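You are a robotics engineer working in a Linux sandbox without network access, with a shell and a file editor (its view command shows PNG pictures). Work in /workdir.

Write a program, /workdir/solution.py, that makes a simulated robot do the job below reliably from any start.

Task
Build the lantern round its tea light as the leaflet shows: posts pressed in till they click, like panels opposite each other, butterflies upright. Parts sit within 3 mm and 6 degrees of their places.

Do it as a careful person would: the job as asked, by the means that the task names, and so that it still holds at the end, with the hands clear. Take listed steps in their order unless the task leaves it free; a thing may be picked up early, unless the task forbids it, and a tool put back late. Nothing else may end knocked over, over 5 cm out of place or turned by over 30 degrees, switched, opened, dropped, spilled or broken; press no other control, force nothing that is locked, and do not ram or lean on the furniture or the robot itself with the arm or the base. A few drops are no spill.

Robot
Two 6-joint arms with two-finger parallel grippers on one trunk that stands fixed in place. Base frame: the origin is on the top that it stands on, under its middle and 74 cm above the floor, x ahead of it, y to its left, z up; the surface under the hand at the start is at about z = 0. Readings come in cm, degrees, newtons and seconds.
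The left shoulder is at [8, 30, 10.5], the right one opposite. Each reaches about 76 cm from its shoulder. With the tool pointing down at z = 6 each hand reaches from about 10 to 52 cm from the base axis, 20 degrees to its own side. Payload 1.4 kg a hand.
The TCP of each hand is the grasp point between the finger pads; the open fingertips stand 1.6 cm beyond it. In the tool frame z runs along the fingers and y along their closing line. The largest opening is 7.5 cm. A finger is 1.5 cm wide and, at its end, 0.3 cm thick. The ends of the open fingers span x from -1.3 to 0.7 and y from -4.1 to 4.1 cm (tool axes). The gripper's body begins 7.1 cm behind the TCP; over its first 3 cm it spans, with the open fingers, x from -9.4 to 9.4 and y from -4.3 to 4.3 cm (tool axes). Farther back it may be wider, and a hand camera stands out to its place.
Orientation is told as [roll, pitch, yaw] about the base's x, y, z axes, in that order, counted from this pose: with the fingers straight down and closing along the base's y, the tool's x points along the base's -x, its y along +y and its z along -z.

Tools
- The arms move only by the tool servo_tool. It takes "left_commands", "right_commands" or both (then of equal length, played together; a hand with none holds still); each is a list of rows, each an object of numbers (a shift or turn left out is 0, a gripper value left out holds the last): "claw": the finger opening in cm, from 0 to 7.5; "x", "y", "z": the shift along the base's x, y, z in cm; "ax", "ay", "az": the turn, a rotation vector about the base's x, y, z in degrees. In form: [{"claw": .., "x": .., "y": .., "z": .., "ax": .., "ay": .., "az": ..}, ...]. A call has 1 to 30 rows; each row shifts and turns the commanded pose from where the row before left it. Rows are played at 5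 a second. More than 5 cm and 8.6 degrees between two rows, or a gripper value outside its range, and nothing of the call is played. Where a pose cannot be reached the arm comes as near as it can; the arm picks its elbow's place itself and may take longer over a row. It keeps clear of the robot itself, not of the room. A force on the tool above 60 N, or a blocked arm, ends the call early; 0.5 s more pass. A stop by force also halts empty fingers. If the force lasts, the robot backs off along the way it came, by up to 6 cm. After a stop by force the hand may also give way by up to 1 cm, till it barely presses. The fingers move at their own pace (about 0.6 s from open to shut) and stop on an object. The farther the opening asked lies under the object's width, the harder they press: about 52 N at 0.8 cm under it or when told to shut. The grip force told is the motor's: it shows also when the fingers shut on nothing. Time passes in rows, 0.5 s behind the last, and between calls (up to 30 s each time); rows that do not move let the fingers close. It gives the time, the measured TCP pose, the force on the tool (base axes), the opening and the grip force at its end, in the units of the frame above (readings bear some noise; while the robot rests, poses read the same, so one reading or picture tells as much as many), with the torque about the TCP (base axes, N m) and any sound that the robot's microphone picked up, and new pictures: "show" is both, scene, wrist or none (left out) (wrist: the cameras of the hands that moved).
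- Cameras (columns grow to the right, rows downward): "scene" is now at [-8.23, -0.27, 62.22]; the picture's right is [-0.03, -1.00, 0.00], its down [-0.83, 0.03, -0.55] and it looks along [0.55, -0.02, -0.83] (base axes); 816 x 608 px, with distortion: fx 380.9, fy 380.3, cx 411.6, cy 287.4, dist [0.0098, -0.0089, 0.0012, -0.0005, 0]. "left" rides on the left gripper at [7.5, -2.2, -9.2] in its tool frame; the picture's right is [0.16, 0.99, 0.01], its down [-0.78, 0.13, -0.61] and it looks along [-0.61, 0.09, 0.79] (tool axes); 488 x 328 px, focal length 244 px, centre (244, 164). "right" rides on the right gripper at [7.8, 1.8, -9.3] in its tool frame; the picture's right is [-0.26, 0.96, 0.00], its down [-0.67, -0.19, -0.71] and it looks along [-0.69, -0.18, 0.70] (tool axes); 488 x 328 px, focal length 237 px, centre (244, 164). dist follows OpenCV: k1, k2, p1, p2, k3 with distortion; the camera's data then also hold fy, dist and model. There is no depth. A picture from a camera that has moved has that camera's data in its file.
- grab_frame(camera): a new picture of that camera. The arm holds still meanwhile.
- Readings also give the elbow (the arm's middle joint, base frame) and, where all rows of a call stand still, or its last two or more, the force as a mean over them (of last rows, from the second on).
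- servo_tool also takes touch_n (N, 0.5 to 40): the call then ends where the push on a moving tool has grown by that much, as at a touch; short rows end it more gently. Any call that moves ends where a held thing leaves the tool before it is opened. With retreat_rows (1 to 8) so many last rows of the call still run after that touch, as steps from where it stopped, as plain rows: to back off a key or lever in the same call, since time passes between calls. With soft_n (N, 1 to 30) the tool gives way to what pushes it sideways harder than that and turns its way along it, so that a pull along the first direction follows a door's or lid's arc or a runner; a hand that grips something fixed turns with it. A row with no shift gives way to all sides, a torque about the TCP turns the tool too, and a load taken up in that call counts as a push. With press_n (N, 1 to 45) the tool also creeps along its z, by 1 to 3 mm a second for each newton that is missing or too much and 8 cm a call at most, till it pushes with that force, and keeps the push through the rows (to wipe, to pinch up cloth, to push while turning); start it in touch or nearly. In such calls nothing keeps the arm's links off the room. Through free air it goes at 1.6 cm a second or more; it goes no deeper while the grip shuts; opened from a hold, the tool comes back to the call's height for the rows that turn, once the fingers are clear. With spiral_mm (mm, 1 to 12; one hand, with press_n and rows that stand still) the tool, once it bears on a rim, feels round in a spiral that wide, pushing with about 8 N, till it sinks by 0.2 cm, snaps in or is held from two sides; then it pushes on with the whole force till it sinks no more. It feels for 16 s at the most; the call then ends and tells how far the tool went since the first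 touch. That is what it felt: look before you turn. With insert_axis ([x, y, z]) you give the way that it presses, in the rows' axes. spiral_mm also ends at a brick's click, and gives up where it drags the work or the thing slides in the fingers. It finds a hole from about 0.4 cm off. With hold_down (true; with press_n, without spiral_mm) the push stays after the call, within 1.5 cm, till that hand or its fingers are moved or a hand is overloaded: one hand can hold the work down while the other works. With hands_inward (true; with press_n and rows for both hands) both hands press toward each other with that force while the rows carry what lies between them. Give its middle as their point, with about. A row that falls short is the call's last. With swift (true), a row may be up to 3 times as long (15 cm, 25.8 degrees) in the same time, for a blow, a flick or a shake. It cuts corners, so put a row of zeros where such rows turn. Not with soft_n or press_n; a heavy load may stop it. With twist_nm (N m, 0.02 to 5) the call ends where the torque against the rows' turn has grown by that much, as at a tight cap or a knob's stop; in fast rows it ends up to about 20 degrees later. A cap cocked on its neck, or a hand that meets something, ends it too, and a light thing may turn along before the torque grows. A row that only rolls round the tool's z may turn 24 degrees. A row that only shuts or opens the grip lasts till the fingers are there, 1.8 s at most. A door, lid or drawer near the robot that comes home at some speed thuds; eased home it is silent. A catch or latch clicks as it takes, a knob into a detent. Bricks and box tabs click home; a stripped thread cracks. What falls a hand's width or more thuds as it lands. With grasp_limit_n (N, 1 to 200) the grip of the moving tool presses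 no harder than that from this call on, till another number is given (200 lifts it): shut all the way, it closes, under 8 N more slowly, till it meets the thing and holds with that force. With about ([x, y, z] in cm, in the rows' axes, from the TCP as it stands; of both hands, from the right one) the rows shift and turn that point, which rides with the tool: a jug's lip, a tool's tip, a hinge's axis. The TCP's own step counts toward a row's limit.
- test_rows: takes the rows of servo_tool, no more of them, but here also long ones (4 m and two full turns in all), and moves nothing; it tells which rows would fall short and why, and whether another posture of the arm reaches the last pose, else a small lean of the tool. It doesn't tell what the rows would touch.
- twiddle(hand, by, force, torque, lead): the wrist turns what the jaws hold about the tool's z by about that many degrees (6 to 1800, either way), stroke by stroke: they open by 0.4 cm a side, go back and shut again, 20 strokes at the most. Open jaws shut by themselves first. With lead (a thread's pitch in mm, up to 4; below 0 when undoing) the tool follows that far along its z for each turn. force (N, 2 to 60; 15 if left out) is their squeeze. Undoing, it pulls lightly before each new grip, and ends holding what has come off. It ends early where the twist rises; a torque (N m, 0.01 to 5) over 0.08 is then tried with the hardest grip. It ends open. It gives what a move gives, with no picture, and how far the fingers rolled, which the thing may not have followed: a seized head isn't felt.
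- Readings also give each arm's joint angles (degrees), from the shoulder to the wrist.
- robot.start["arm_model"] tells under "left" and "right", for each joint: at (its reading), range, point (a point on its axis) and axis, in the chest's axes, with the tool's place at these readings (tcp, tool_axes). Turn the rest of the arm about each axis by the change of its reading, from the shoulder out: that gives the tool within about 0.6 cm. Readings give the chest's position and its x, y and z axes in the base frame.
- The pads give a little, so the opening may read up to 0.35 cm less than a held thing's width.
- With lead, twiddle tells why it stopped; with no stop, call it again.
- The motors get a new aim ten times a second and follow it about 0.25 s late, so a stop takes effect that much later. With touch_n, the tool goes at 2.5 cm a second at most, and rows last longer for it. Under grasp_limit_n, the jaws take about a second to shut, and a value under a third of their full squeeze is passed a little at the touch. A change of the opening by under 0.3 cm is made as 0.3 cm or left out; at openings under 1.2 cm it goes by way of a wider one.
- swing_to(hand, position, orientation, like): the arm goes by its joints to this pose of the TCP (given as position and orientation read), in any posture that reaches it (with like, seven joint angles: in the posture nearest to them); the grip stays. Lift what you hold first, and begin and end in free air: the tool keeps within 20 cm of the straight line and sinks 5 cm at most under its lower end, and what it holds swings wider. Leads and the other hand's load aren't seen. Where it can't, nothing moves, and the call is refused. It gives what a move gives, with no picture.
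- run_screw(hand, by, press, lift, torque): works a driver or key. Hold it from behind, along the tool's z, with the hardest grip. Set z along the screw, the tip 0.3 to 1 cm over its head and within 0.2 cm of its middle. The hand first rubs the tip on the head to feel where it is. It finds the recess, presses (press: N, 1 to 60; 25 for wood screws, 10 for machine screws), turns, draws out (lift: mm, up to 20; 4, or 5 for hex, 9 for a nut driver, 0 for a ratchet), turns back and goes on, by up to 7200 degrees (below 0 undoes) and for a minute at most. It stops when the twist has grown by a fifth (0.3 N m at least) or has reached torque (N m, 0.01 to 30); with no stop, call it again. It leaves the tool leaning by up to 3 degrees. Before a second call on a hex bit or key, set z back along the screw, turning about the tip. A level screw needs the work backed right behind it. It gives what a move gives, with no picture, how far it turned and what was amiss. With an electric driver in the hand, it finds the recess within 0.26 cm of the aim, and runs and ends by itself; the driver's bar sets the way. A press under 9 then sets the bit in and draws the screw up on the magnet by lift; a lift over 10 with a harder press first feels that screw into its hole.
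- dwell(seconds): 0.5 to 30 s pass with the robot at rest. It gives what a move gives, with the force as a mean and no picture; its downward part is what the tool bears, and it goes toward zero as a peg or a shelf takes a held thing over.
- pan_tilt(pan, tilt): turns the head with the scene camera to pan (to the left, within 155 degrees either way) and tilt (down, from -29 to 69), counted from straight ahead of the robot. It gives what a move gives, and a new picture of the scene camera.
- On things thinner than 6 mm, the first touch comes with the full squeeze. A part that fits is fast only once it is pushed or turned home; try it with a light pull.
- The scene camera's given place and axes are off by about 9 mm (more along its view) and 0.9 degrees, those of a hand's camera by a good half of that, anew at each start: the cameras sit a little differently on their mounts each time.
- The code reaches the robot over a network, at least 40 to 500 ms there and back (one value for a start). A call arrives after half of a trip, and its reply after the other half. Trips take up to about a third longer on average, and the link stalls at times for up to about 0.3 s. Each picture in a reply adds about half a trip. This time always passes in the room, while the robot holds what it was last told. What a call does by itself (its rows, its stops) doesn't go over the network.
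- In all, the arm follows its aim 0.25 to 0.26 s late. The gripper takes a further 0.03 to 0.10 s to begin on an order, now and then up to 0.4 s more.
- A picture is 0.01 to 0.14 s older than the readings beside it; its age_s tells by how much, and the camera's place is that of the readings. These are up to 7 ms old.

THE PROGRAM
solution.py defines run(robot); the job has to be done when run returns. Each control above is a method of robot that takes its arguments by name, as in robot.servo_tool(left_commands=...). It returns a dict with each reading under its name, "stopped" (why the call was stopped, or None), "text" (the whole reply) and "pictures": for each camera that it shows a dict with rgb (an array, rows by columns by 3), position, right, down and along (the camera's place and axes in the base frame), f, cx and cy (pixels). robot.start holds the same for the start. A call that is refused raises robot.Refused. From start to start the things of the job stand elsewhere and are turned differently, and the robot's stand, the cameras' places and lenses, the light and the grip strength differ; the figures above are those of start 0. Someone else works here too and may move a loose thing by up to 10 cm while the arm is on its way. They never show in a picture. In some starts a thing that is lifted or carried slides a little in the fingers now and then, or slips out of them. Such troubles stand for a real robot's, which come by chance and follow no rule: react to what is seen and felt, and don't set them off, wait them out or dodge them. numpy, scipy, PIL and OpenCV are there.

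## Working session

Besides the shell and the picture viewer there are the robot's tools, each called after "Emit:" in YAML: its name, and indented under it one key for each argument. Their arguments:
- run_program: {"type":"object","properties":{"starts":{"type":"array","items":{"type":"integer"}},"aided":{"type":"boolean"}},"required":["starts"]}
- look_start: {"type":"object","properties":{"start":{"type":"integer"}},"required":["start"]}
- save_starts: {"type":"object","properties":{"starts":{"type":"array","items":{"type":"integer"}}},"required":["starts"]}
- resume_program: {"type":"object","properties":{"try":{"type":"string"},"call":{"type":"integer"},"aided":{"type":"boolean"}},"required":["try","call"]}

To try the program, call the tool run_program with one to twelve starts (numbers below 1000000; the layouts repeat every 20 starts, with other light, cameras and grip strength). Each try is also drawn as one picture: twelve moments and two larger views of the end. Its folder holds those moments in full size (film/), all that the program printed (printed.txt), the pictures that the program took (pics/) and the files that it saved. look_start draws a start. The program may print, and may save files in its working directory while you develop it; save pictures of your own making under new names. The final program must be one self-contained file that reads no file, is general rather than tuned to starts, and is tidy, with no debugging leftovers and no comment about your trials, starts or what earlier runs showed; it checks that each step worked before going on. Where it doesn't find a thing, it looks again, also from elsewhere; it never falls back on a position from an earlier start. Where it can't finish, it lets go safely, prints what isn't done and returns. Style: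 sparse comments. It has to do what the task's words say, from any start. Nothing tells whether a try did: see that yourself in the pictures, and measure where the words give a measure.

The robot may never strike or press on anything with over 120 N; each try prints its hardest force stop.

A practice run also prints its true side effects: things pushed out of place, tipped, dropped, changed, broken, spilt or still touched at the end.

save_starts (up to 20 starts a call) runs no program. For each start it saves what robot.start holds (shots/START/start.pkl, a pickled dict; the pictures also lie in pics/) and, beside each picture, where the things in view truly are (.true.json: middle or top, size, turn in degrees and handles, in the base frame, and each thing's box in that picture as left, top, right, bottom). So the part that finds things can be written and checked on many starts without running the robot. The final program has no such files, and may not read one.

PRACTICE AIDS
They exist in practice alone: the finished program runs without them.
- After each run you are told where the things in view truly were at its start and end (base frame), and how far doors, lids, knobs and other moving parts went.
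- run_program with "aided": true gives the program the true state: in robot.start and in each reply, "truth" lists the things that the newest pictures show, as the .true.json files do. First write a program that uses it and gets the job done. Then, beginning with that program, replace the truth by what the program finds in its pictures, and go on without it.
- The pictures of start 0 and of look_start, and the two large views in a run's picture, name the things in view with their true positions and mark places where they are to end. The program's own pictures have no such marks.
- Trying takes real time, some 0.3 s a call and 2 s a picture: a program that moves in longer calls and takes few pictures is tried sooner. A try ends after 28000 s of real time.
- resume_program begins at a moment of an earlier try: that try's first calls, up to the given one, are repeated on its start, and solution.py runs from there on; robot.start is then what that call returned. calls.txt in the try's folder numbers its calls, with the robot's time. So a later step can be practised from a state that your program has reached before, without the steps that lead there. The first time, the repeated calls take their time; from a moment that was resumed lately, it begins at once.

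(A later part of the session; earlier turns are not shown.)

View /workdir/v/leaf.png

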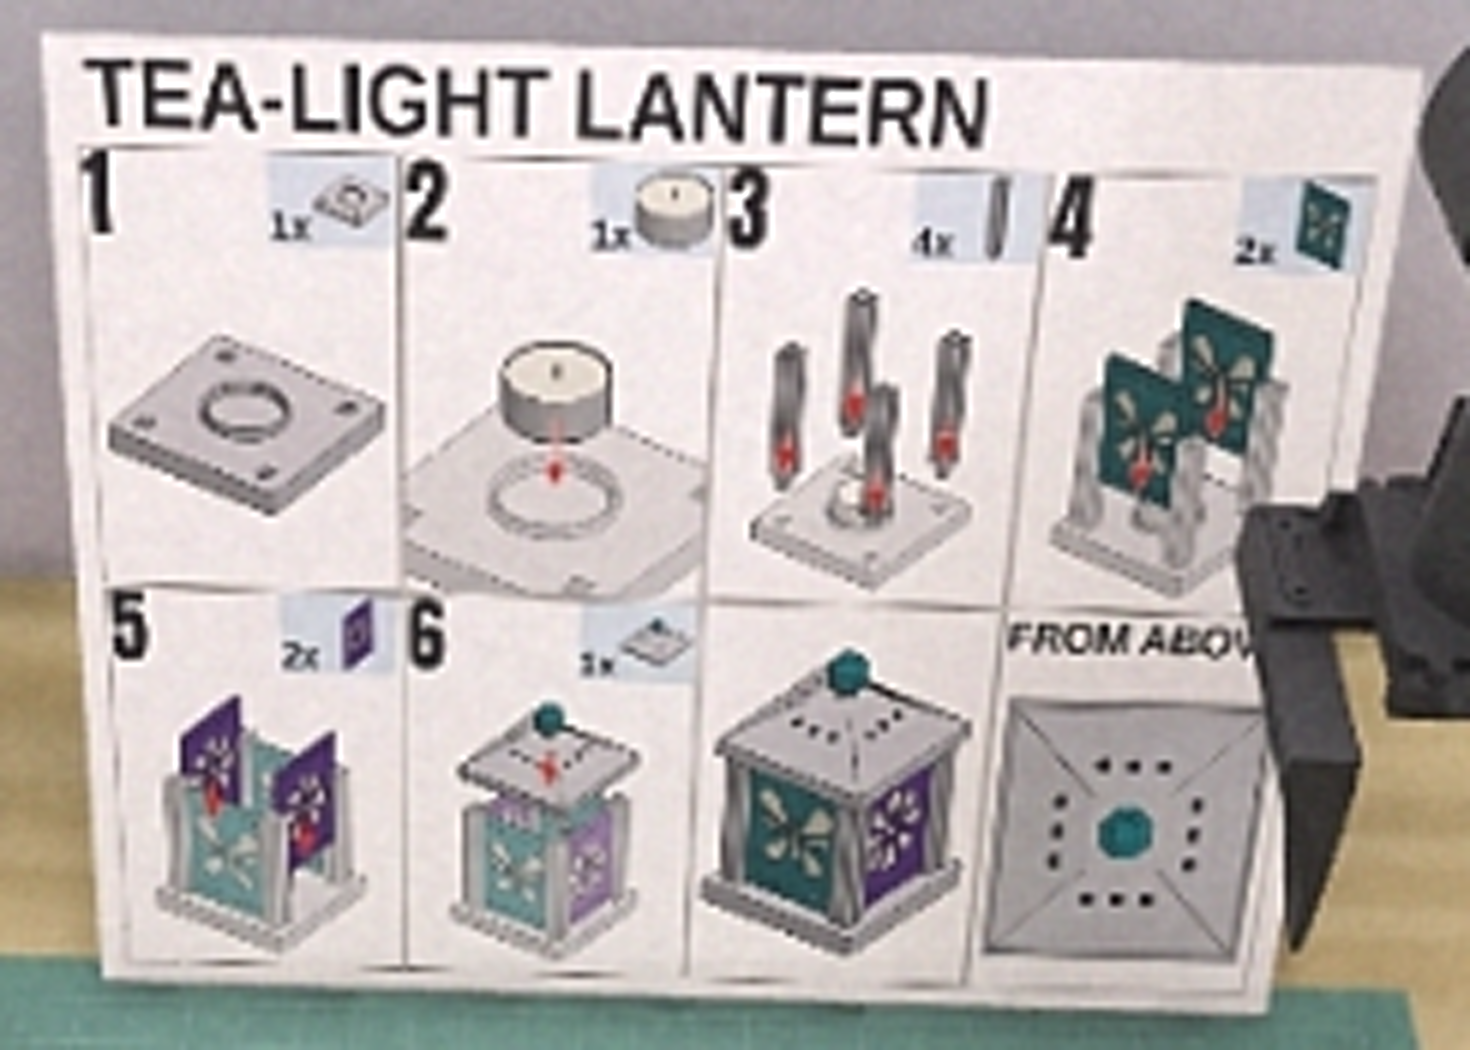

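View /workdir/v/parts.png

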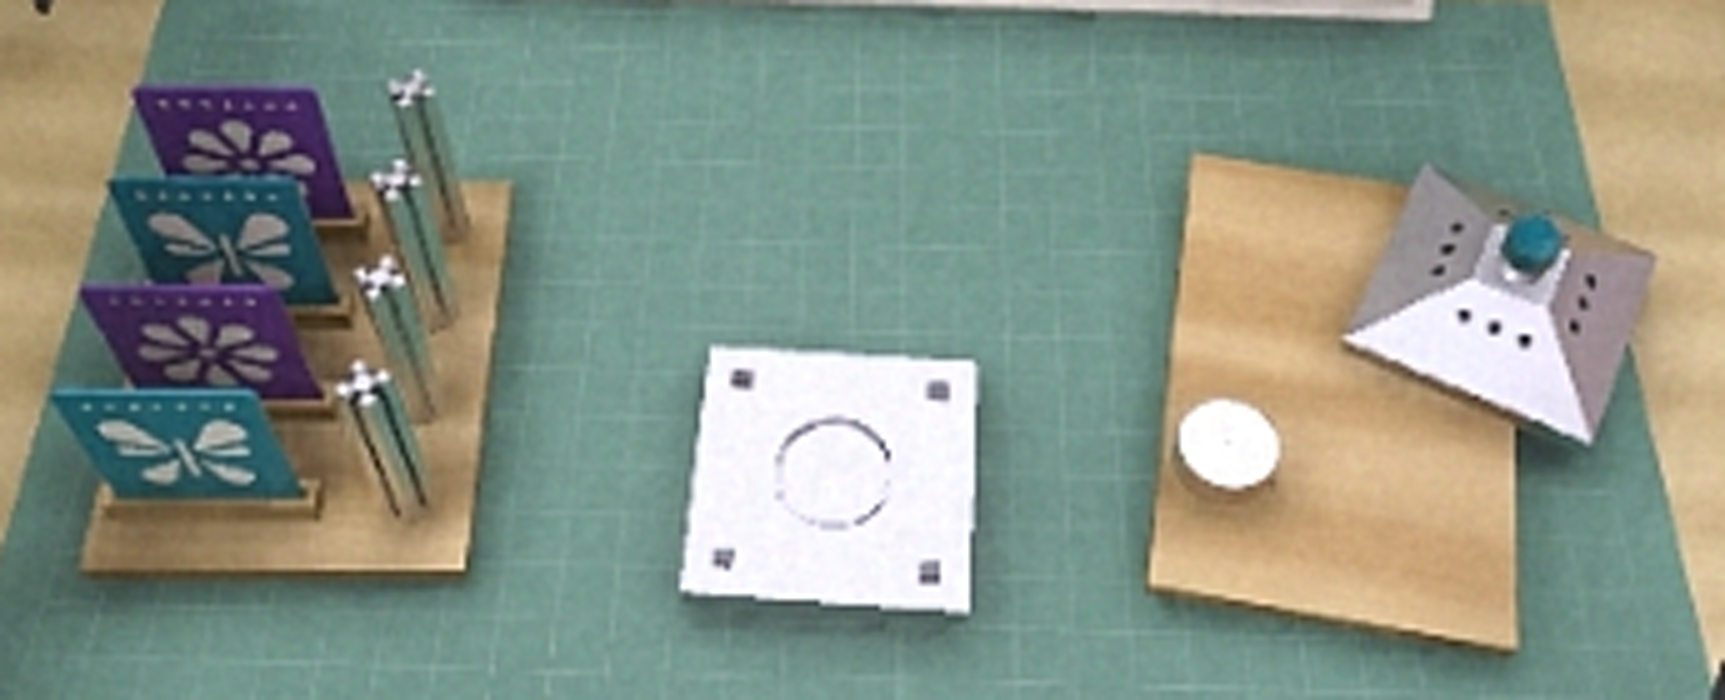

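View /workdir/v/all_a.png

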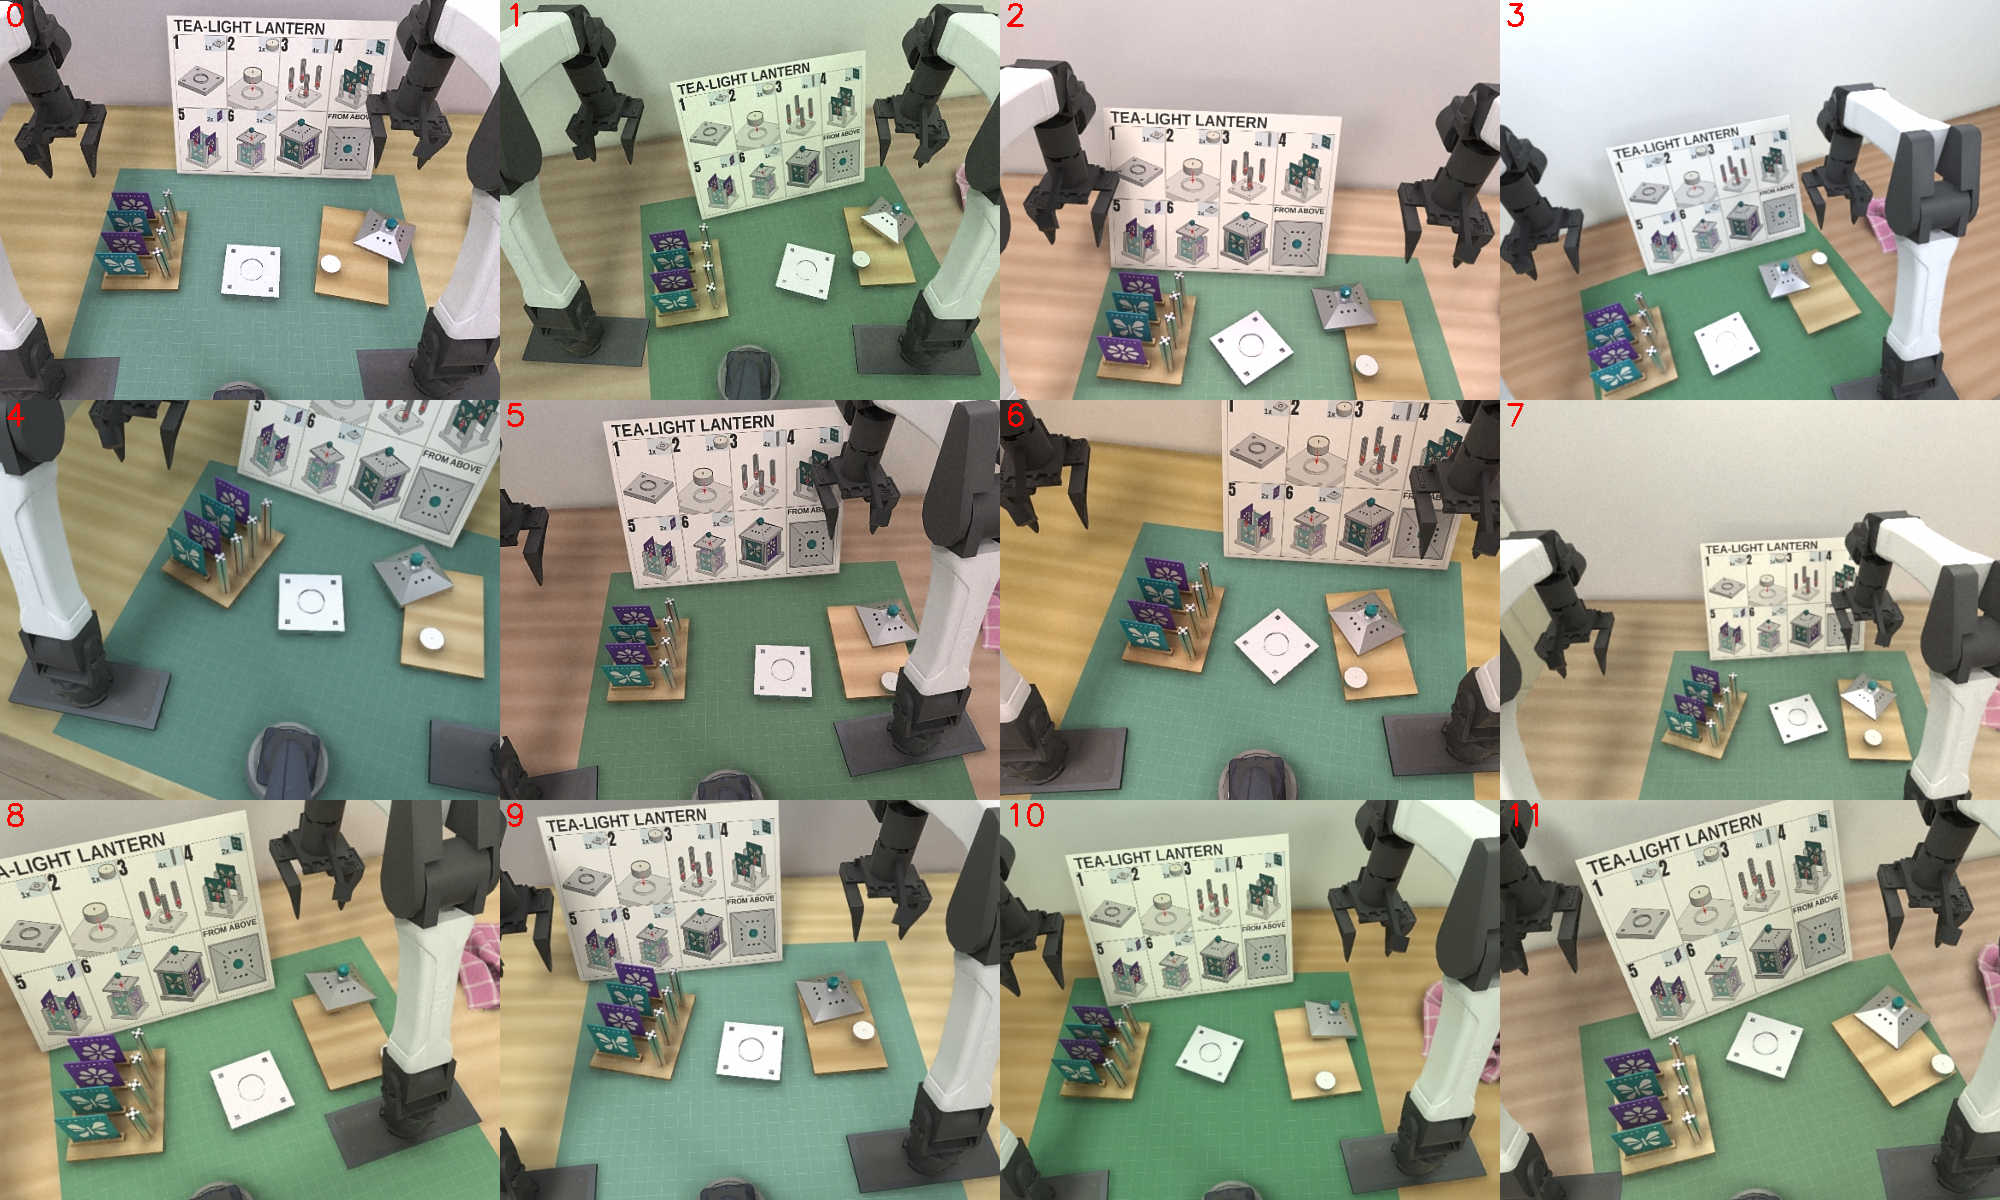

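View /workdir/v/all_b.png

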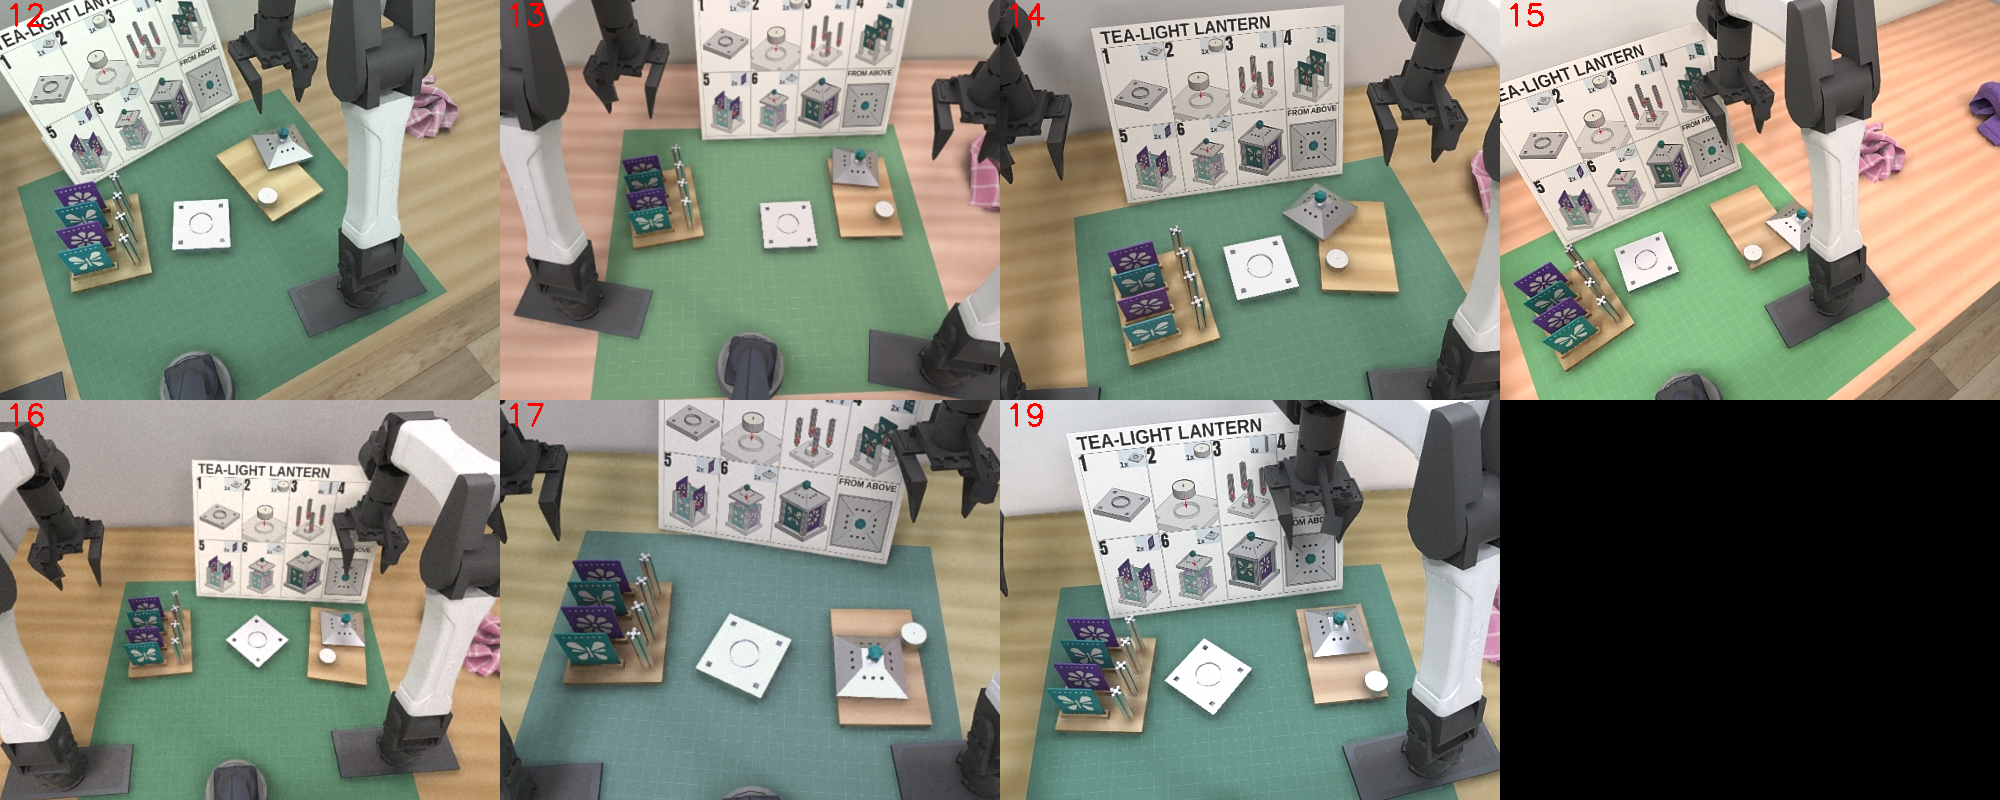

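```bash
cd /workdir; python3 -c "
import numpy,scipy,cv2,PIL;print(numpy.__version__,scipy.__version__,cv2.__version__,PIL.__version__)
"; python3 -c "import torch" ; python3 -c "import mujoco"; python3 -c "import matplotlib"; which gcc g++ cc; free -g; python3 - <<'E'
import pickle,json,numpy as np,os,collections
from scipy.spatial.transform import Rotation as Ro
names=collections.Counter()
for s in range(20):
    if s==18: continue
    d=pickle.load(open(f'shots/{s}/start.pkl','rb'))
    T=json.load(open(f'shots/{s}/pics/000_scene.true.json'))['things']
    for t in T: names[t['name']]+=1
    out=[]
    for h in ('left','right'):
        R=Ro.from_euler('xyz',d[h+'_orientation'],degrees=True).as_matrix()@np.diag([-1,1,-1])
        p=d['pictures'][h]
        out.append((np.round(R.T@(p['position']-d[h+'_position']),1).tolist(),np.round(R.T@p['along'],2).tolist(),p['f'],p['rgb'].shape[:2],'dist' in p))
    print(s,out, d['pictures']['scene']['rgb'].shape)
print(names)
E
```

```text
2.3.5 1.16.1 4.12.0 12.3.0
               total        used        free      shared  buff/cache   available
Mem:               3           0           3           0           0           3
Swap:              0           0           0
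0 [([7.5, -2.1, -9.1], [-0.61, 0.09, 0.79], 244.4, (328, 488), False), ([8.0, 1.7, -9.4], [-0.69, -0.19, 0.7], 237.0, (328, 488), False)] (608, 816, 3)
1 [([7.9, -1.9, -9.5], [-0.67, 0.13, 0.73], 221.3, (328, 488), False), ([8.0, 1.0, -9.3], [-0.68, -0.13, 0.72], 237.3, (328, 488), False)] (608, 816, 3)
2 [([7.7, -1.0, -9.0], [-0.64, 0.14, 0.76], 217.7, (328, 488), False), ([7.7, 1.6, -9.2], [-0.6, -0.16, 0.78], 222.3, (328, 488), False)] (608, 816, 3)
3 [([7.8, -1.0, -9.0], [-0.62, 0.09, 0.78], 217.0, (328, 488), False), ([7.9, 0.9, -9.4], [-0.63, -0.16, 0.76], 248.2, (328, 488), False)] (608, 816, 3)
4 [([8.4, -1.0, -9.3], [-0.66, 0.08, 0.75], 233.0, (328, 488), False), ([8.1, 2.0, -9.3], [-0.59, -0.18, 0.79], 218.3, (328, 488), False)] (608, 816, 3)
5 [([7.6, -2.1, -9.2], [-0.7, 0.11, 0.7], 237.1, (328, 488), False), ([8.4, 1.1, -9.2], [-0.59, -0.08, 0.81], 229.4, (328, 488), False)] (608, 816, 3)
6 [([8.5, -1.6, -9.3], [-0.68, 0.13, 0.72], 204.6, (328, 488), False), ([7.4, 1.8, -9.1], [-0.68, -0.12, 0.72], 235.7, (328, 488), False)] (608, 816, 3)
7 [([7.5, -2.0, -8.9], [-0.7, 0.18, 0.7], 212.9, (328, 488), False), ([7.6, 2.1, -9.4], [-0.6, -0.06, 0.8], 197.7, (328, 488), False)] (608, 816, 3)
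8 [([7.8, -2.0, -9.0], [-0.64, 0.07, 0.77], 199.6, (328, 488), False), ([8.1, 1.7, -9.5], [-0.69, -0.1, 0.72], 242.2, (328, 488), False)] (608, 816, 3)
9 [([8.2, -2.1, -9.3], [-0.59, 0.16, 0.79], 225.6, (328, 488), False), ([8.3, 1.2, -9.5], [-0.68, -0.2, 0.7], 242.4, (328, 488), False)] (608, 816, 3)
10 [([7.4, -1.3, -8.9], [-0.62, 0.11, 0.78], 208.4, (328, 488), False), ([7.9, 1.6, -9.5], [-0.59, -0.19, 0.79], 245.9, (328, 488), False)] (608, 816, 3)
11 [([8.6, -1.5, -9.3], [-0.65, 0.12, 0.75], 198.5, (328, 488), False), ([8.9, 1.2, -9.3], [-0.58, -0.15, 0.8], 198.5, (328, 488), False)] (608, 816, 3)
12 [([8.6, -2.2, -9.4], [-0.65, 0.12, 0.75], 247.6, (328, 488), False), ([8.5, 0.9, -9.5], [-0.62, -0.19, 0.76], 238.4, (328, 488), False)] (608, 816, 3)
13 [([7.4, -2.0, -9.0], [-0.62, 0.13, 0.77], 244.4, (328, 488), False), ([8.2, 1.5, -9.1], [-0.63, -0.12, 0.77], 224.7, (328, 488), False)] (608, 816, 3)
14 [([7.6, -1.2, -9.1], [-0.66, 0.18, 0.73], 211.8, (328, 488), False), ([8.5, 1.5, -9.3], [-0.65, -0.13, 0.75], 244.5, (328, 488), False)] (608, 816, 3)
15 [([7.5, -1.8, -9.1], [-0.69, 0.19, 0.7], 200.3, (328, 488), False), ([8.4, 1.0, -9.4], [-0.69, -0.1, 0.72], 228.7, (328, 488), False)] (608, 816, 3)
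16 [([8.2, -2.2, -9.3], [-0.66, 0.14, 0.74], 204.4, (328, 488), False), ([7.9, 1.6, -9.3], [-0.68, -0.18, 0.71], 224.7, (328, 488), False)] (608, 816, 3)
17 [([8.2, -1.1, -9.0], [-0.61, 0.15, 0.78], 218.6, (328, 488), False), ([8.4, 1.8, -9.5], [-0.6, -0.1, 0.8], 237.9, (328, 488), False)] (608, 816, 3)
19 [([7.5, -1.8, -9.3], [-0.68, 0.16, 0.71], 239.9, (328, 488), False), ([7.7, 1.3, -9.0], [-0.69, -0.11, 0.72], 205.8, (328, 488), False)] (608, 816, 3)
Counter({'grooved post': 76, 'teal butterfly panel': 38, 'purple flower panel': 38, 'square lantern base': 19, 'white wax tea light': 19, 'lantern roof': 19, 'roof board': 19, 'panel rack': 19, 'lantern leaflet': 19, 'pink napkin': 19})Traceback (most recent call last):
  File "<string>", line 1, in <module>
    import torch
ModuleNotFoundError: No module named 'torch'
Traceback (most recent call last):
  File "<string>", line 1, in <module>
    import matplotlib
ModuleNotFoundError: No module named 'matplotlib'
which: no gcc in (/usr/local/sbin:/usr/local/bin:/usr/sbin:/usr/bin:/sbin:/bin)
which: no g++ in (/usr/local/sbin:/usr/local/bin:/usr/sbin:/usr/bin:/sbin:/bin)
which: no cc in (/usr/local/sbin:/usr/local/bin:/usr/sbin:/usr/bin:/sbin:/bin)
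```

```bash
cd /workdir; mkdir -p src; cat > src/kin0.py <<'E'
import numpy as np, cv2, pickle, time
from scipy.spatial.transform import Rotation as Rot

DOWN = np.diag([-1.0, 1.0, -1.0])
Z = np.array([0.0, 0.0, 1.0])
def unit(v):
    v=np.asarray(v,float); return v/np.linalg.norm(v)
def rot(v):
    return cv2.Rodrigues(np.radians(np.asarray(v,float)))[0]
def rotvec(R):
    return Rot.from_matrix(R).as_rotvec(degrees=True)
def pose(R,p):
    T=np.eye(4);T[:3,:3]=R;T[:3,3]=p;return T
def read_pose(r,h):
    return pose(Rot.from_euler('xyz',r[h+'_orientation'],degrees=True).as_matrix()@DOWN,r[h+'_position'])
def tool(p,yaw=0,lean=0,roll=0):
    return pose(rot([0,0,yaw])@rot([0,-lean,0])@rot([roll,0,0])@DOWN,p)
def rows_between(A,B,step=3.0,turn=7.0,claw=None):
    d=B[:3,3]-A[:3,3]; w=rotvec(B[:3,:3]@A[:3,:3].T)
    n=int(max(1,np.ceil(np.linalg.norm(d)/step),np.ceil(np.linalg.norm(w)/turn)))
    r=dict(zip(('x','y','z','ax','ay','az'),map(float,np.r_[d,w]/n)))
    if claw is not None: r['claw']=claw
    return [dict(r) for _ in range(n)]
E
cat > src/ex1.py <<'E'
def run(robot):
    log=[('start',None,robot.start)]
    cmd={h:read_pose(robot.start,h) for h in ('left','right')}
    def go(h,T,show='wrist',claw=None,still=2):
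        rows=rows_between(cmd[h],T,claw=claw)+[{'x':0}]*still
        t0=time.time()
        r=robot.servo_tool(**{h+'_commands':rows},show=show)
        cmd[h]=T
        M=read_pose(r,h)
        print(len(log),h,'t',r['t'],'err',np.round(M[:3,3]-T[:3,3],2),np.round(rotvec(M[:3,:3]@T[:3,:3].T),1),r[h+'_joint angles'],r[h+'_force'],r['stopped'],round(time.time()-t0,1))
        log.append((h,T,r))
        return r
    try:
        print(robot.test_rows(left_commands=[{'z':10}]))
        r=go('left',cmd['left'],show='none');print(r['text']); print(list(r.keys()))
        r=go('left',cmd['left'],show='none')
        go('left',tool([36,29,15]),show='none')
        go('left',tool([32,19,15.5]))
        go('left',tool([30,12.4,14.5]))
        go('left',tool([27,12.4,13]))
        go('left',tool([29.5,12.4,14],yaw=-90))
        go('left',tool([29.5,12.4,14],yaw=-120,lean=-30))
        go('left',tool([29.5,12.4,14],yaw=0),show='none')
        go('left',tool([29.5,12.4,14],yaw=60,lean=0))
        go('left',tool([29.5,12.4,14],yaw=60,lean=-30))
        go('left',tool([29.5,15,14],yaw=60,lean=30))
        go('left',tool([24.5,-2.5,14],yaw=0))
        go('left',tool([24.5,-2.5,6],yaw=0),show='both')
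        go('left',tool([28.5,-2.5,5],yaw=0,lean=20))
        go('left',tool([24.5,-2.5,14],yaw=-90))
        go('left',tool([24.5,-2.5,14],yaw=-140,lean=-30),claw=0)
        go('left',tool([24.5,-2.5,14],yaw=-60,lean=0),claw=2)
        for k in range(4):
            T=cmd['left'].copy();T[0,3]+=0.1;go('left',T,show='none')
        for k in range(4):
            T=cmd['left'].copy();T[1,3]+=0.1;go('left',T,show='none')
        for k in range(4):
            T=cmd['left'].copy();T[1,3]-=0.1;go('left',T,show='none')
        go('left',tool([30,25,16],yaw=0),show='none')
        go('right',tool([33,-28,12]))
        go('right',tool([26,-17,10]))
        go('right',tool([26,-16.5,5]))
        go('right',tool([26,-16.5,10],yaw=-60),show='none')
        go('right',tool([28,-22,7],yaw=-60,lean=35),show='both')
        go('right',tool([26,-16.5,14],yaw=0),show='none')
        r=robot.pan_tilt(pan=0,tilt=60);log.append(('head',None,r));print(r['text'])
        r=robot.grab_frame(camera='right');log.append(('grab',None,r));print(r['text'],list(r.keys()))
    finally:
        pickle.dump(log,open('log.pkl','wb'))
E
cat src/kin0.py src/ex1.py > solution.py
```

```text
(no output)
```

Emit:
run_program:
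  starts: [0]
  aided: true

```text
start 0: the program ran to its end; ended at 63 s after 40 calls; force stops 0; side effects: ln post is still touched; picture: runs/003_start0/film.png
truly, at the start (base frame, cm): square lantern base middle [24.5, -2.5, 0.9], turned -96.0 degrees; teal butterfly panel middle [23.9, 19.4, 5.1], turned -92.0 degrees; purple flower panel middle [27.9, 19.3, 5.1], turned -92.0 degrees; teal butterfly panel middle [32.1, 19.2, 5.1], turned -92.0 degrees; purple flower panel middle [36.1, 19.0, 5.1], turned -92.0 degrees; white wax tea light middle [24.7, -16.5, 1.8], turned 24.0 degrees; lantern roof middle [31.1, -28.0, 3.7], turned -120.0 degrees; grooved post middle [23.6, 12.6, 5.1], turned 153.0 degrees; grooved post middle [27.6, 12.4, 5.1], turned 121.0 degrees; grooved post middle [31.6, 12.3, 5.1], turned -52.0 degrees; grooved post middle [35.7, 12.2, 5.1], turned -61.0 degrees; roof board middle [28.1, -21.5, 0.5], turned -102.0 degrees; panel rack middle [29.8, 16.9, 1.1], turned -92.0 degrees; lantern leaflet middle [57.0, -8.5, 13.1], turned -94.0 degrees; pink napkin middle [27.9, -54.4, 1.5], its own corners [[23.9, -57.2, 0.0], [19.1, -50.8, 0.0], [25.0, -43.2, 0.0], [38.3, -63.8, 0.0]], 32% lying open
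truly, at the end (base frame, cm): square lantern base middle [24.5, -2.5, 0.9], turned -96.0 degrees; teal butterfly panel middle [23.3, 25.4, 5.1], turned -54.0 degrees; purple flower panel middle [26.5, 27.8, 5.1], turned -54.0 degrees; teal butterfly panel middle [30.0, 30.4, 5.1], turned -54.0 degrees; purple flower panel middle [33.2, 32.8, 5.1], turned -54.0 degrees; white wax tea light middle [24.7, -16.5, 1.8], turned 24.0 degrees; lantern roof middle [31.1, -28.0, 3.7], turned -120.0 degrees; grooved post middle [25.1, 12.5, 0.6], turned 144.0 degrees; grooved post middle [30.3, 21.5, 5.1], turned 159.0 degrees; grooved post middle [33.5, 25.0, 5.2], turned -8.0 degrees; grooved post middle [37.7, 15.2, 0.6], turned -93.0 degrees; panel rack middle [29.4, 27.2, 1.1], turned -54.0 degrees; roof board middle [28.1, -21.5, 0.5], turned -102.0 degrees; lantern leaflet middle [57.0, -8.5, 13.1], turned -94.0 degrees; pink napkin middle [27.9, -54.4, 1.5], its own corners [[23.9, -57.2, 0.0], [19.1, -50.8, 0.0], [25.0, -43.2, 0.0], [38.3, -63.8, 0.0]], 32% lying open
-0.84 -7.33] [  5.9 -21.8 -42.6] [68.5, 25.6, 0.0, 90.0, 53.7, 109.3, -36.5] [-0.9, 2.0, -1.2] None 0.9
25 left t 40.4 err [ 2.73 -0.9  -7.31] [  5.9 -21.8 -42.5] [68.4, 25.6, 0.0, 90.0, 53.7, 109.3, -36.5] [-1.3, 0.7, 0.1] None 0.6
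26 left t 41.6 err [ 2.8  -0.98 -7.32] [  5.9 -21.7 -42.4] [68.3, 25.6, 0.0, 90.0, 53.7, 109.3, -36.5] [0.0, -0.5, -0.1] None 0.6
27 left t 42.7 err [ 2.79 -0.89 -7.33] [  5.9 -21.7 -42.4] [68.3, 25.6, 0.0, 90.0, 53.7, 109.3, -36.5] [-0.5, 1.3, -0.1] None 0.6
28 left t 43.9 err [ 2.79 -0.79 -7.33] [  5.9 -21.7 -42.4] [68.3, 25.6, 0.0, 90.0, 53.7, 109.3, -36.5] [-0.9, 2.1, -1.5] None 0.6
29 left t 45.0 err [ 2.79 -0.69 -7.33] [  5.9 -21.7 -42.4] [68.3, 25.6, 0.0, 90.0, 53.7, 109.3, -36.5] [-0.9, 2.1, -0.2] None 0.9
30 left t 46.2 err [ 2.79 -0.59 -7.34] [  5.9 -21.7 -42.4] [68.3, 25.6, 0.0, 90.0, 53.7, 109.3, -36.5] [-1.2, 3.1, -1.3] None 0.6
31 left t 49.2 err [ 3.43 -1.44 -8.07] [ 20.   -6.1 -43. ] [27.3, 7.3, 0.0, 110.0, 58.5, 110.0, -16.9] [3.4, -2.3, -0.6] None 3.2
32 right t 50.7 err [ 0.03 -0.07 -0.11] [0.7 0.8 0.2] [3.2, 10.0, 0.0, 95.2, 75.5, 89.3, 3.0] [3.5, 0.5, 2.1] None 2.4
33 right t 52.7 err [0.01 0.04 0.06] [0.2 0.9 0.4] [27.8, 2.0, 0.0, 108.3, 70.4, 89.4, 27.4] [2.9, 0.7, 0.6] None 2.7
34 right t 54.1 err [0.19 0.05 0.64] [ 0.9 -0.4  0.1] [28.5, 3.4, 0.0, 116.9, 58.9, 89.4, 28.4] [0.5, -0.6, 1.9] None 2.0
35 right t 56.9 err [-0.32  0.15 -0.59] [0.1 1.2 0.9] [23.8, -5.4, 0.0, 116.9, 69.6, 89.4, 82.9] [-0.5, -0.3, -1.6] None 3.3
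36 right t 58.8 err [-0.02  0.22  0.47] [ 1.2  0.6 -0.1] [34.2, -6.6, 0.0, 123.2, 66.3, 123.6, 95.2] [1.0, -0.1, 1.7] None 3.3
37 right t 61.9 err [-0.07 -0.12 -0.12] [-0.5 -0.8 -0.2] [29.2, 0.7, 0.0, 100.6, 78.2, 90.8, 29.5] [-2.5, -1.5, -2.2] None 3.7
t: 63.0
left_position: [33.38, 23.58, 7.96]
left_orientation: [20.3, 1.8, -43.2]
left_force: [2.7, -2.1, -0.1]
left_moment: [-0.02, 0.0, -0.02]
left_opening: 2.0
left_gripper_force: 0.2
left_joint angles: [27.4, 7.3, 0.0, 110.0, 58.7, 110.0, -16.9]
left_elbow: [10.7, 27.48, 36.72]
right_position: [25.92, -16.63, 13.88]
right_orientation: [-0.4, -0.8, -0.1]
right_force: [-3.0, -1.5, -2.4]
right_moment: [-0.03, -0.03, 0.0]
right_opening: 7.5
right_gripper_force: 0.1
right_joint angles: [29.2, 0.7, 0.0, 100.6, 78.2, 90.7, 29.3]
right_elbow: [8.0, -28.92, 36.91]
chest position: [-0.0, -0.03, 10.5]
chest axes: [[1.0, 0.0, 0.0], [0.0, 1.0, 0.0], [0.0, 0.0, 1.0]]
head pan, tilt: [0.1, 60.0]
taken ['stopped', 'text', 'taken', 'truth', 'pictures']
```

```bash
cd /workdir/runs/003_start0; ls . pics; head -60 printed.txt | cut -c1-400; head -8 calls.txt | cut -c1-250
```

```text
.:
calls.txt
film
film.png
log.pkl
pics
printed.txt
solution.py

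pics:
000_left.json
000_left.png
000_right.json
000_right.png
000_scene.json
000_scene.png
005_left.json
005_left.png
007_left.json
007_left.png
008_left.json
008_left.png
009_left.json
009_left.png
011_left.json
011_left.png
013_left.json
013_left.png
014_left.json
014_left.png
016_left.json
016_left.png
017_left.json
017_left.png
018_left.json
018_left.png
018_scene.json
018_scene.png
019_left.json
019_left.png
020_left.json
020_left.png
021_left.json
021_left.png
022_left.json
022_left.png
040_right.json
040_right.png
041_right.json
041_right.png
042_right.json
042_right.png
045_right.json
045_right.png
045_scene.json
045_scene.png
047_scene.json
047_scene.png
048_right.json
048_right.png
{'stopped': None, 'text': 'left hand would fall short: row 1 (row 1: joint 4 at its end (1 is at the shoulder); short by 6.5 cm and 0.0 degrees; no clear posture reaches the last pose from here; it does with the tool turned by [0.0, -15.0, 0.0] degrees about the base axes)', 'left hand would fall short': 'row 1 (row 1: joint 4 at its end (1 is at the shoulder); short by 6.5 cm and 0.0 degrees; no 
1 left t 1.2 err [ 0.   -0.04  0.  ] [-0.1 -0.  -0.1] [0.7, 24.9, 0.0, 76.1, 79.2, 89.3, 0.9] [-0.4, 0.4, 0.0] None 0.6
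t: 1.2
left_position: [39.81, 29.29, 11.66]
left_orientation: [-0.7, 0.3, 0.1]
left_force: [-0.4, 0.4, 0.0]
left_mean force: [-0.02, 0.03, 0.18]
left_moment: [0.03, 0.01, 0.0]
left_opening: 7.5
left_gripper_force: 0.0
left_joint angles: [0.7, 24.9, 0.0, 76.1, 79.2, 89.3, 0.9]
left_elbow: [19.11, 29.81, 34.4]
right_position: [39.83, -29.45, 12.42]
right_orientation: [0.8, 0.6, 0.8]
right_force: [-0.3, -0.2, -0.5]
right_mean force: [0.08, 0.05, -0.06]
right_moment: [0.0, 0.0, 0.03]
right_opening: 7.5
right_gripper_force: 0.2
right_joint angles: [0.6, 25.4, 0.0, 73.6, 81.6, 89.2, -0.3]
right_elbow: [19.29, -29.89, 34.29]
left joints allow a turn about the tool's z of: [120.0, -120.0]
chest position: [-0.0, -0.03, 10.5]
chest axes: [[1.0, 0.0, 0.0], [0.0, 1.0, 0.0], [0.0, 0.0, 1.0]]
head pan, tilt: [-2.0, 56.4]
['stopped', 'text', 't', 'left_position', 'left_orientation', 'left_force', 'left_mean force', 'left_moment', 'left_opening', 'left_gripper_force', 'left_joint angles', 'left_elbow', 'right_position', 'right_orientation', 'right_force', 'right_mean force', 'right_moment', 'right_opening', 'right_gripper_force', 'right_joint angles', 'right_elbow', "left joints allow a turn about the tool's z of", 
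2 left t 2.4 err [ 0.   -0.04  0.  ] [-0.1 -0.  -0.1] [0.7, 24.9, 0.0, 76.1, 79.2, 89.3, 0.9] [-0.7, -0.2, -0.4] None 0.6
3 left t 3.7 err [ 0.57  0.13 -0.19] [-0.6 -0.7 -0.1] [1.2, 16.9, 0.0, 79.8, 82.7, 89.4, 1.0] [4.0, 0.5, 0.4] None 0.8
4 left t 5.5 err [ 0.46 -0.13 -0.26] [-0.7  0.2 -0.4] [19.5, 12.6, 0.0, 84.4, 83.0, 89.3, 19.1] [3.8, -0.7, 1.5] None 1.2
5 left t 7.1 err [-0.28  0.3   0.38] [-0.7  0.2 -0.3] [31.3, 12.9, 0.0, 84.9, 82.1, 89.3, 31.0] [-1.1, 1.9, -0.1] None 1.3
6 left t 8.5 err [ 0.17  0.04 -0.15] [-0.1  1.1 -0.1] [34.1, 9.1, 0.0, 94.2, 77.5, 89.3, 34.0] [2.7, -1.3, 2.2] None 1.0
7 left t 12.1 err [ 0.14 -0.1  -0.28] [-0.4  0.3  1.3] [42.7, 11.4, 0.0, 89.2, 79.3, 89.5, -46.1] [0.6, 0.6, -0.2] None 2.1
8 left t 14.4 err [ 0.13 -0.34  0.43] [-2.9 -0.9  1.2] [57.8, 16.4, 0.0, 90.8, 85.4, 115.2, -57.6] [0.9, -0.4, 1.5] None 1.6
9 left t 15.4 err [0.02 0.07 0.01] [  29.7   15.7 -108.8] [56.8, 18.6, 0.0, 89.4, 86.8, 114.7, -51.4] [-1.7, 3.9, -0.6] None 0.6
10 left t 16.2 err [-0.05  0.07 -0.08] [  22.3   35.7 -164.6] [56.6, 19.1, 0.0, 88.9, 87.1, 114.5, -49.7] [-2.3, 2.8, -2.0] None 0.7
11 left t 18.2 err [ 0.03  0.08 -0.46] [ -23.3  -37.9 -162.5] [43.5, 11.2, 0.0, 89.9, 82.2, 88.3, -65.6] [2.2, -2.8, 0.9] None 1.2
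12 left t 20.2 err [ 0.19 -1.05 -0.28] [  44.2   78.9 -141.9] [56.8, 19.4, 0.0, 92.3, 86.9, 119.9, -46.0] [1.2, 0.5, 0.6] None 1.5
13 left t 23.2 err [ 0.19  0.38 -0.35] [  11.3    3.3 -167.4] [70.1, 19.8, 0.0, 80.4, 80.2, 98.0, -97.6] [-0.9, 3.7, -1.4] None 1.8
14 left t 24.8 err [ 0.31 -0.52  0.09] [  11.7    1.4 -167.7] [70.3, 21.9, 0.0, 94.8, 62.3, 97.9, -97.8] [-0.1, -0.9, 1.8] None 1.6
15 left t 26.4 err [ 0.13 -0.7   0.16] [  66.     1.1 -154.1] [71.7, 22.4, 0.0, 103.3, 47.0, 115.3, -97.3] [0.2, 0.0, 1.3] None 1.2
16 left t 27.9 err [ 3.14 -0.66 -7.96] [ 19.3 -19.5 -93.7] [71.6, 16.4, 0.0, 108.7, 45.5, 112.6, -115.6] [0.8, -4.2, 0.9] None 1.1
17 left t 28.7 err [ 2.97 -0.56 -8.13] [ -0.7   6.1 -45.1] [71.7, 16.3, 0.0, 109.0, 45.5, 112.4, -115.6] [-0.2, -4.9, 0.1] None 0.7
18 left t 32.3 err [ 2.73 -0.65 -7.35] [  5.9 -21.9 -43.5] [69.1, 25.1, 0.0, 90.8, 53.4, 109.5, -36.7] [-1.0, 4.7, -1.0] None 2.1
19 left t 33.5 err [ 2.68 -0.67 -7.31] [  5.9 -21.8 -43.1] [69.0, 25.3, 0.0, 90.4, 53.7, 109.4, -36.4] [-1.4, 4.7, -1.1] None 0.8
20 left t 34.6 err [ 2.57 -0.64 -7.4 ] [  6.  -21.7 -43.1] [69.0, 25.4, 0.0, 90.4, 53.7, 109.4, -36.4] [-3.0, 3.6, -0.7] None 0.6
21 left t 35.8 err [ 2.73 -0.68 -7.27] [  5.8 -21.8 -42.7] [68.6, 25.5, 0.0, 90.0, 53.7, 109.3, -36.4] [-2.4, 4.8, -0.7] None 0.6
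22 left t 36.9 err [ 2.65 -0.67 -7.34] [  5.9 -21.8 -42.7] [68.6, 25.6, 0.0, 90.0, 53.7, 109.3, -36.5] [-1.4, 4.9, -1.1] None 0.6
23 left t 38.1 err [ 2.7  -0.74 -7.34] [  5.9 -21.8 -42.6] [68.5, 25.6, 0.0, 90.0, 53.7, 109.3, -36.5] [-1.0, 4.2, -1.1] None 0.6
24 left t 39.3 err [ 2.7  -0.84 -7.33] [  5.9 -21.8 -42.6] [68.5, 25.6, 0.0, 90.0, 53.7, 109.3, -36.5] [-0.9, 2.0, -1.2] None 0.9
25 left t 40.4 err [ 2.73 -0.9  -7.31] [  5.9 -21.8 -42.5] [68.4, 25.6, 0.0, 90.0, 53.7, 109.3, -36.5] [-1.3, 0.7, 0.1] None 0.6
26 left t 41.6 err [ 2.8  -0.98 -7.32] [  5.9 -21.7 -42.4] [68.3, 25.6, 0.0, 90.0, 53.7, 109.3, -36.5] [0.0, -0.5, -0.1] None 0.6
27 left t 42.7 err [ 2.79 -0.89 -7.33] [  5.9 -21.7 -42.4] [68.3, 25.6, 0.0, 90.0, 53.7, 109.3, -36.5] [-0.5, 1.3, -0.1] None 0.6
28 left t 43.9 err [ 2.79 -0.79 -7.33] [  5.9 -21.7 -42.4] [68.3, 25.6, 0.0, 90.0, 53.7, 109.3, -36.5] [-0.9, 2.1, -1.5] None 0.6
29 left t 45.0 err [ 2.79 -0.69 -7.33] [  5.9 -21.7 -42.4] [68.3, 25.6, 0.0, 90.0, 53.7, 109.3, -36.5] [-0.9, 2.1, -0.2] None 0.9
30 left t 46.2 err [ 2.79 -0.59 -7.34] [  5.9 -21.7 -42.4] [68.3, 25.6, 0.0, 90.0, 53.7, 109.3, -36.5] [-1.2, 3.1, -1.3] None 0.6
31 left t 49.2 err [ 3.43 -1.44 -8.07] [ 20.   -6.1 -43. ] [27.3, 7.3, 0.0, 110.0, 58.5, 110.0, -16.9] [3.4, -2.3, -0.6] None 3.2
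32 right t 50.7 err [ 0.03 -0.07 -0.11] [0.7 0.8 0.2] [3.2, 10.0, 0.0, 95.2, 75.5, 89.3, 3.0] [3.5, 0.5, 2.1] None 2.4
33 right t 52.7 err [0.01 0.04 0.06] [0.2 0.9 0.4] [27.8, 2.0, 0.0, 108.3, 70.4, 89.4, 27.4] [2.9, 0.7, 0.6] None 2.7
34 right t 54.1 err [0.19 0.05 0.64] [ 0.9 -0.4  0.1] [28.5, 3.4, 0.0, 116.9, 58.9, 89.4, 28.4] [0.5, -0.6, 1.9] None 2.0
35 right t 56.9 err [-0.32  0.15 -0.59] [0.1 1.2 0.9] [23.8, -5.4, 0.0, 116.9, 69.6, 89.4, 82.9] [-0.5, -0.3, -1.6] None 3.3
1 0.1 s test_rows
2 1.2 s servo_tool
3 2.4 s servo_tool
4 3.7 s servo_tool
5 5.5 s servo_tool
6 7.1 s servo_tool
7 8.5 s servo_tool
8 12.1 s servo_tool
```

View /workdir/runs/003_start0/film.png

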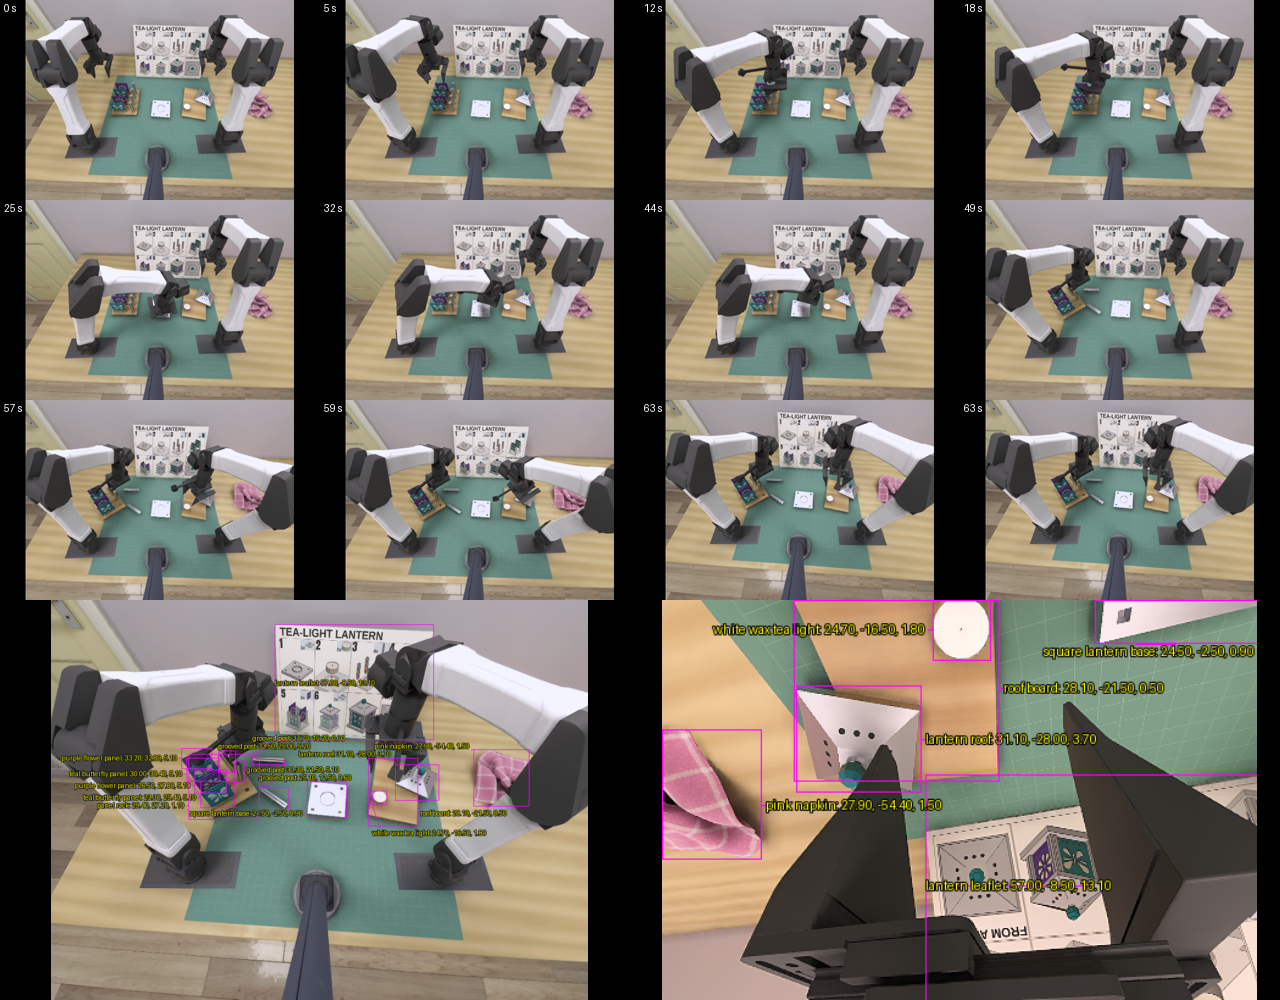

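```bash
cd /workdir; cat > mont.py <<'E'
import sys,cv2,numpy as np
def mont(ims,cols,out,scale=1,labels=None):
    ims=[cv2.resize(i,None,fx=scale,fy=scale,interpolation=cv2.INTER_CUBIC if scale>=1 else cv2.INTER_AREA) for i in ims]
    h=max(i.shape[0] for i in ims);w=max(i.shape[1] for i in ims)
    ims=[cv2.copyMakeBorder(i,0,h-i.shape[0]+2,0,w-i.shape[1]+2,0) for i in ims]
    if labels:
        for i,l in zip(ims,labels): cv2.putText(i,str(l),(3,14),0,0.5,(0,0,255),1)
    while len(ims)%cols: ims.append(ims[0]*0)
    cv2.imwrite(out,np.vstack([np.hstack(ims[i:i+cols]) for i in range(0,len(ims),cols)]))
if __name__=='__main__':
    out,cols,scale=sys.argv[1],int(sys.argv[2]),float(sys.argv[3])
    mont([cv2.imread(f) for f in sys.argv[4:]],cols,out,scale,[f.split('/')[-1][:-4] for f in sys.argv[4:]])
E
cd runs/003_start0/pics; python3 /workdir/mont.py /workdir/v/a.png 2 2 005_left.png 008_left.png 009_left.png 011_left.png;  python3 /workdir/mont.py /workdir/v/b.png 2 2 018_left.png 022_left.png 042_right.png 045_right.png
cd ..; python3 -c "
import pickle
L=pickle.load(open('log.pkl','rb'))
print([l for l in L[9][2]['text'].split('\n') if not l.startswith(('left_','right_'))]); print(list(L[9][2].keys())[20:])
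print(L[13][2]['truth'][:2])
"
```

```text
['t: 15.4', 'left hand out of reach, approached as far as the arm can: row 2 (row 2: joint 4 at its end (1 is at the shoulder); short by 0.2 cm and 3.0 degrees)', "left joints allow a turn about the tool's z of: [60.0, -20.0]", 'chest position: [-0.0, -0.03, 10.5]', 'chest axes: [[1.0, 0.0, 0.0], [0.0, 1.0, 0.0], [0.0, 0.0, 1.0]]', 'head pan, tilt: [-2.0, 56.4]']
["left joints allow a turn about the tool's z of", 'chest position', 'chest axes', 'head pan, tilt', 'truth', 'pictures']
[{'name': 'square lantern base', 'centre': [24.5, -2.5, 0.9], 'size': [9.9, 9.9, 1.9], 'yaw': -96.0, 'tilt': 0, 'foot_top_z': [0.0, 1.9]}, {'name': 'teal butterfly panel', 'centre': [23.9, 19.4, 5.1], 'size': [6.6, 0.2, 8.2], 'yaw': -92.0, 'tilt': 0, 'foot_top_z': [1.0, 9.2]}]
```

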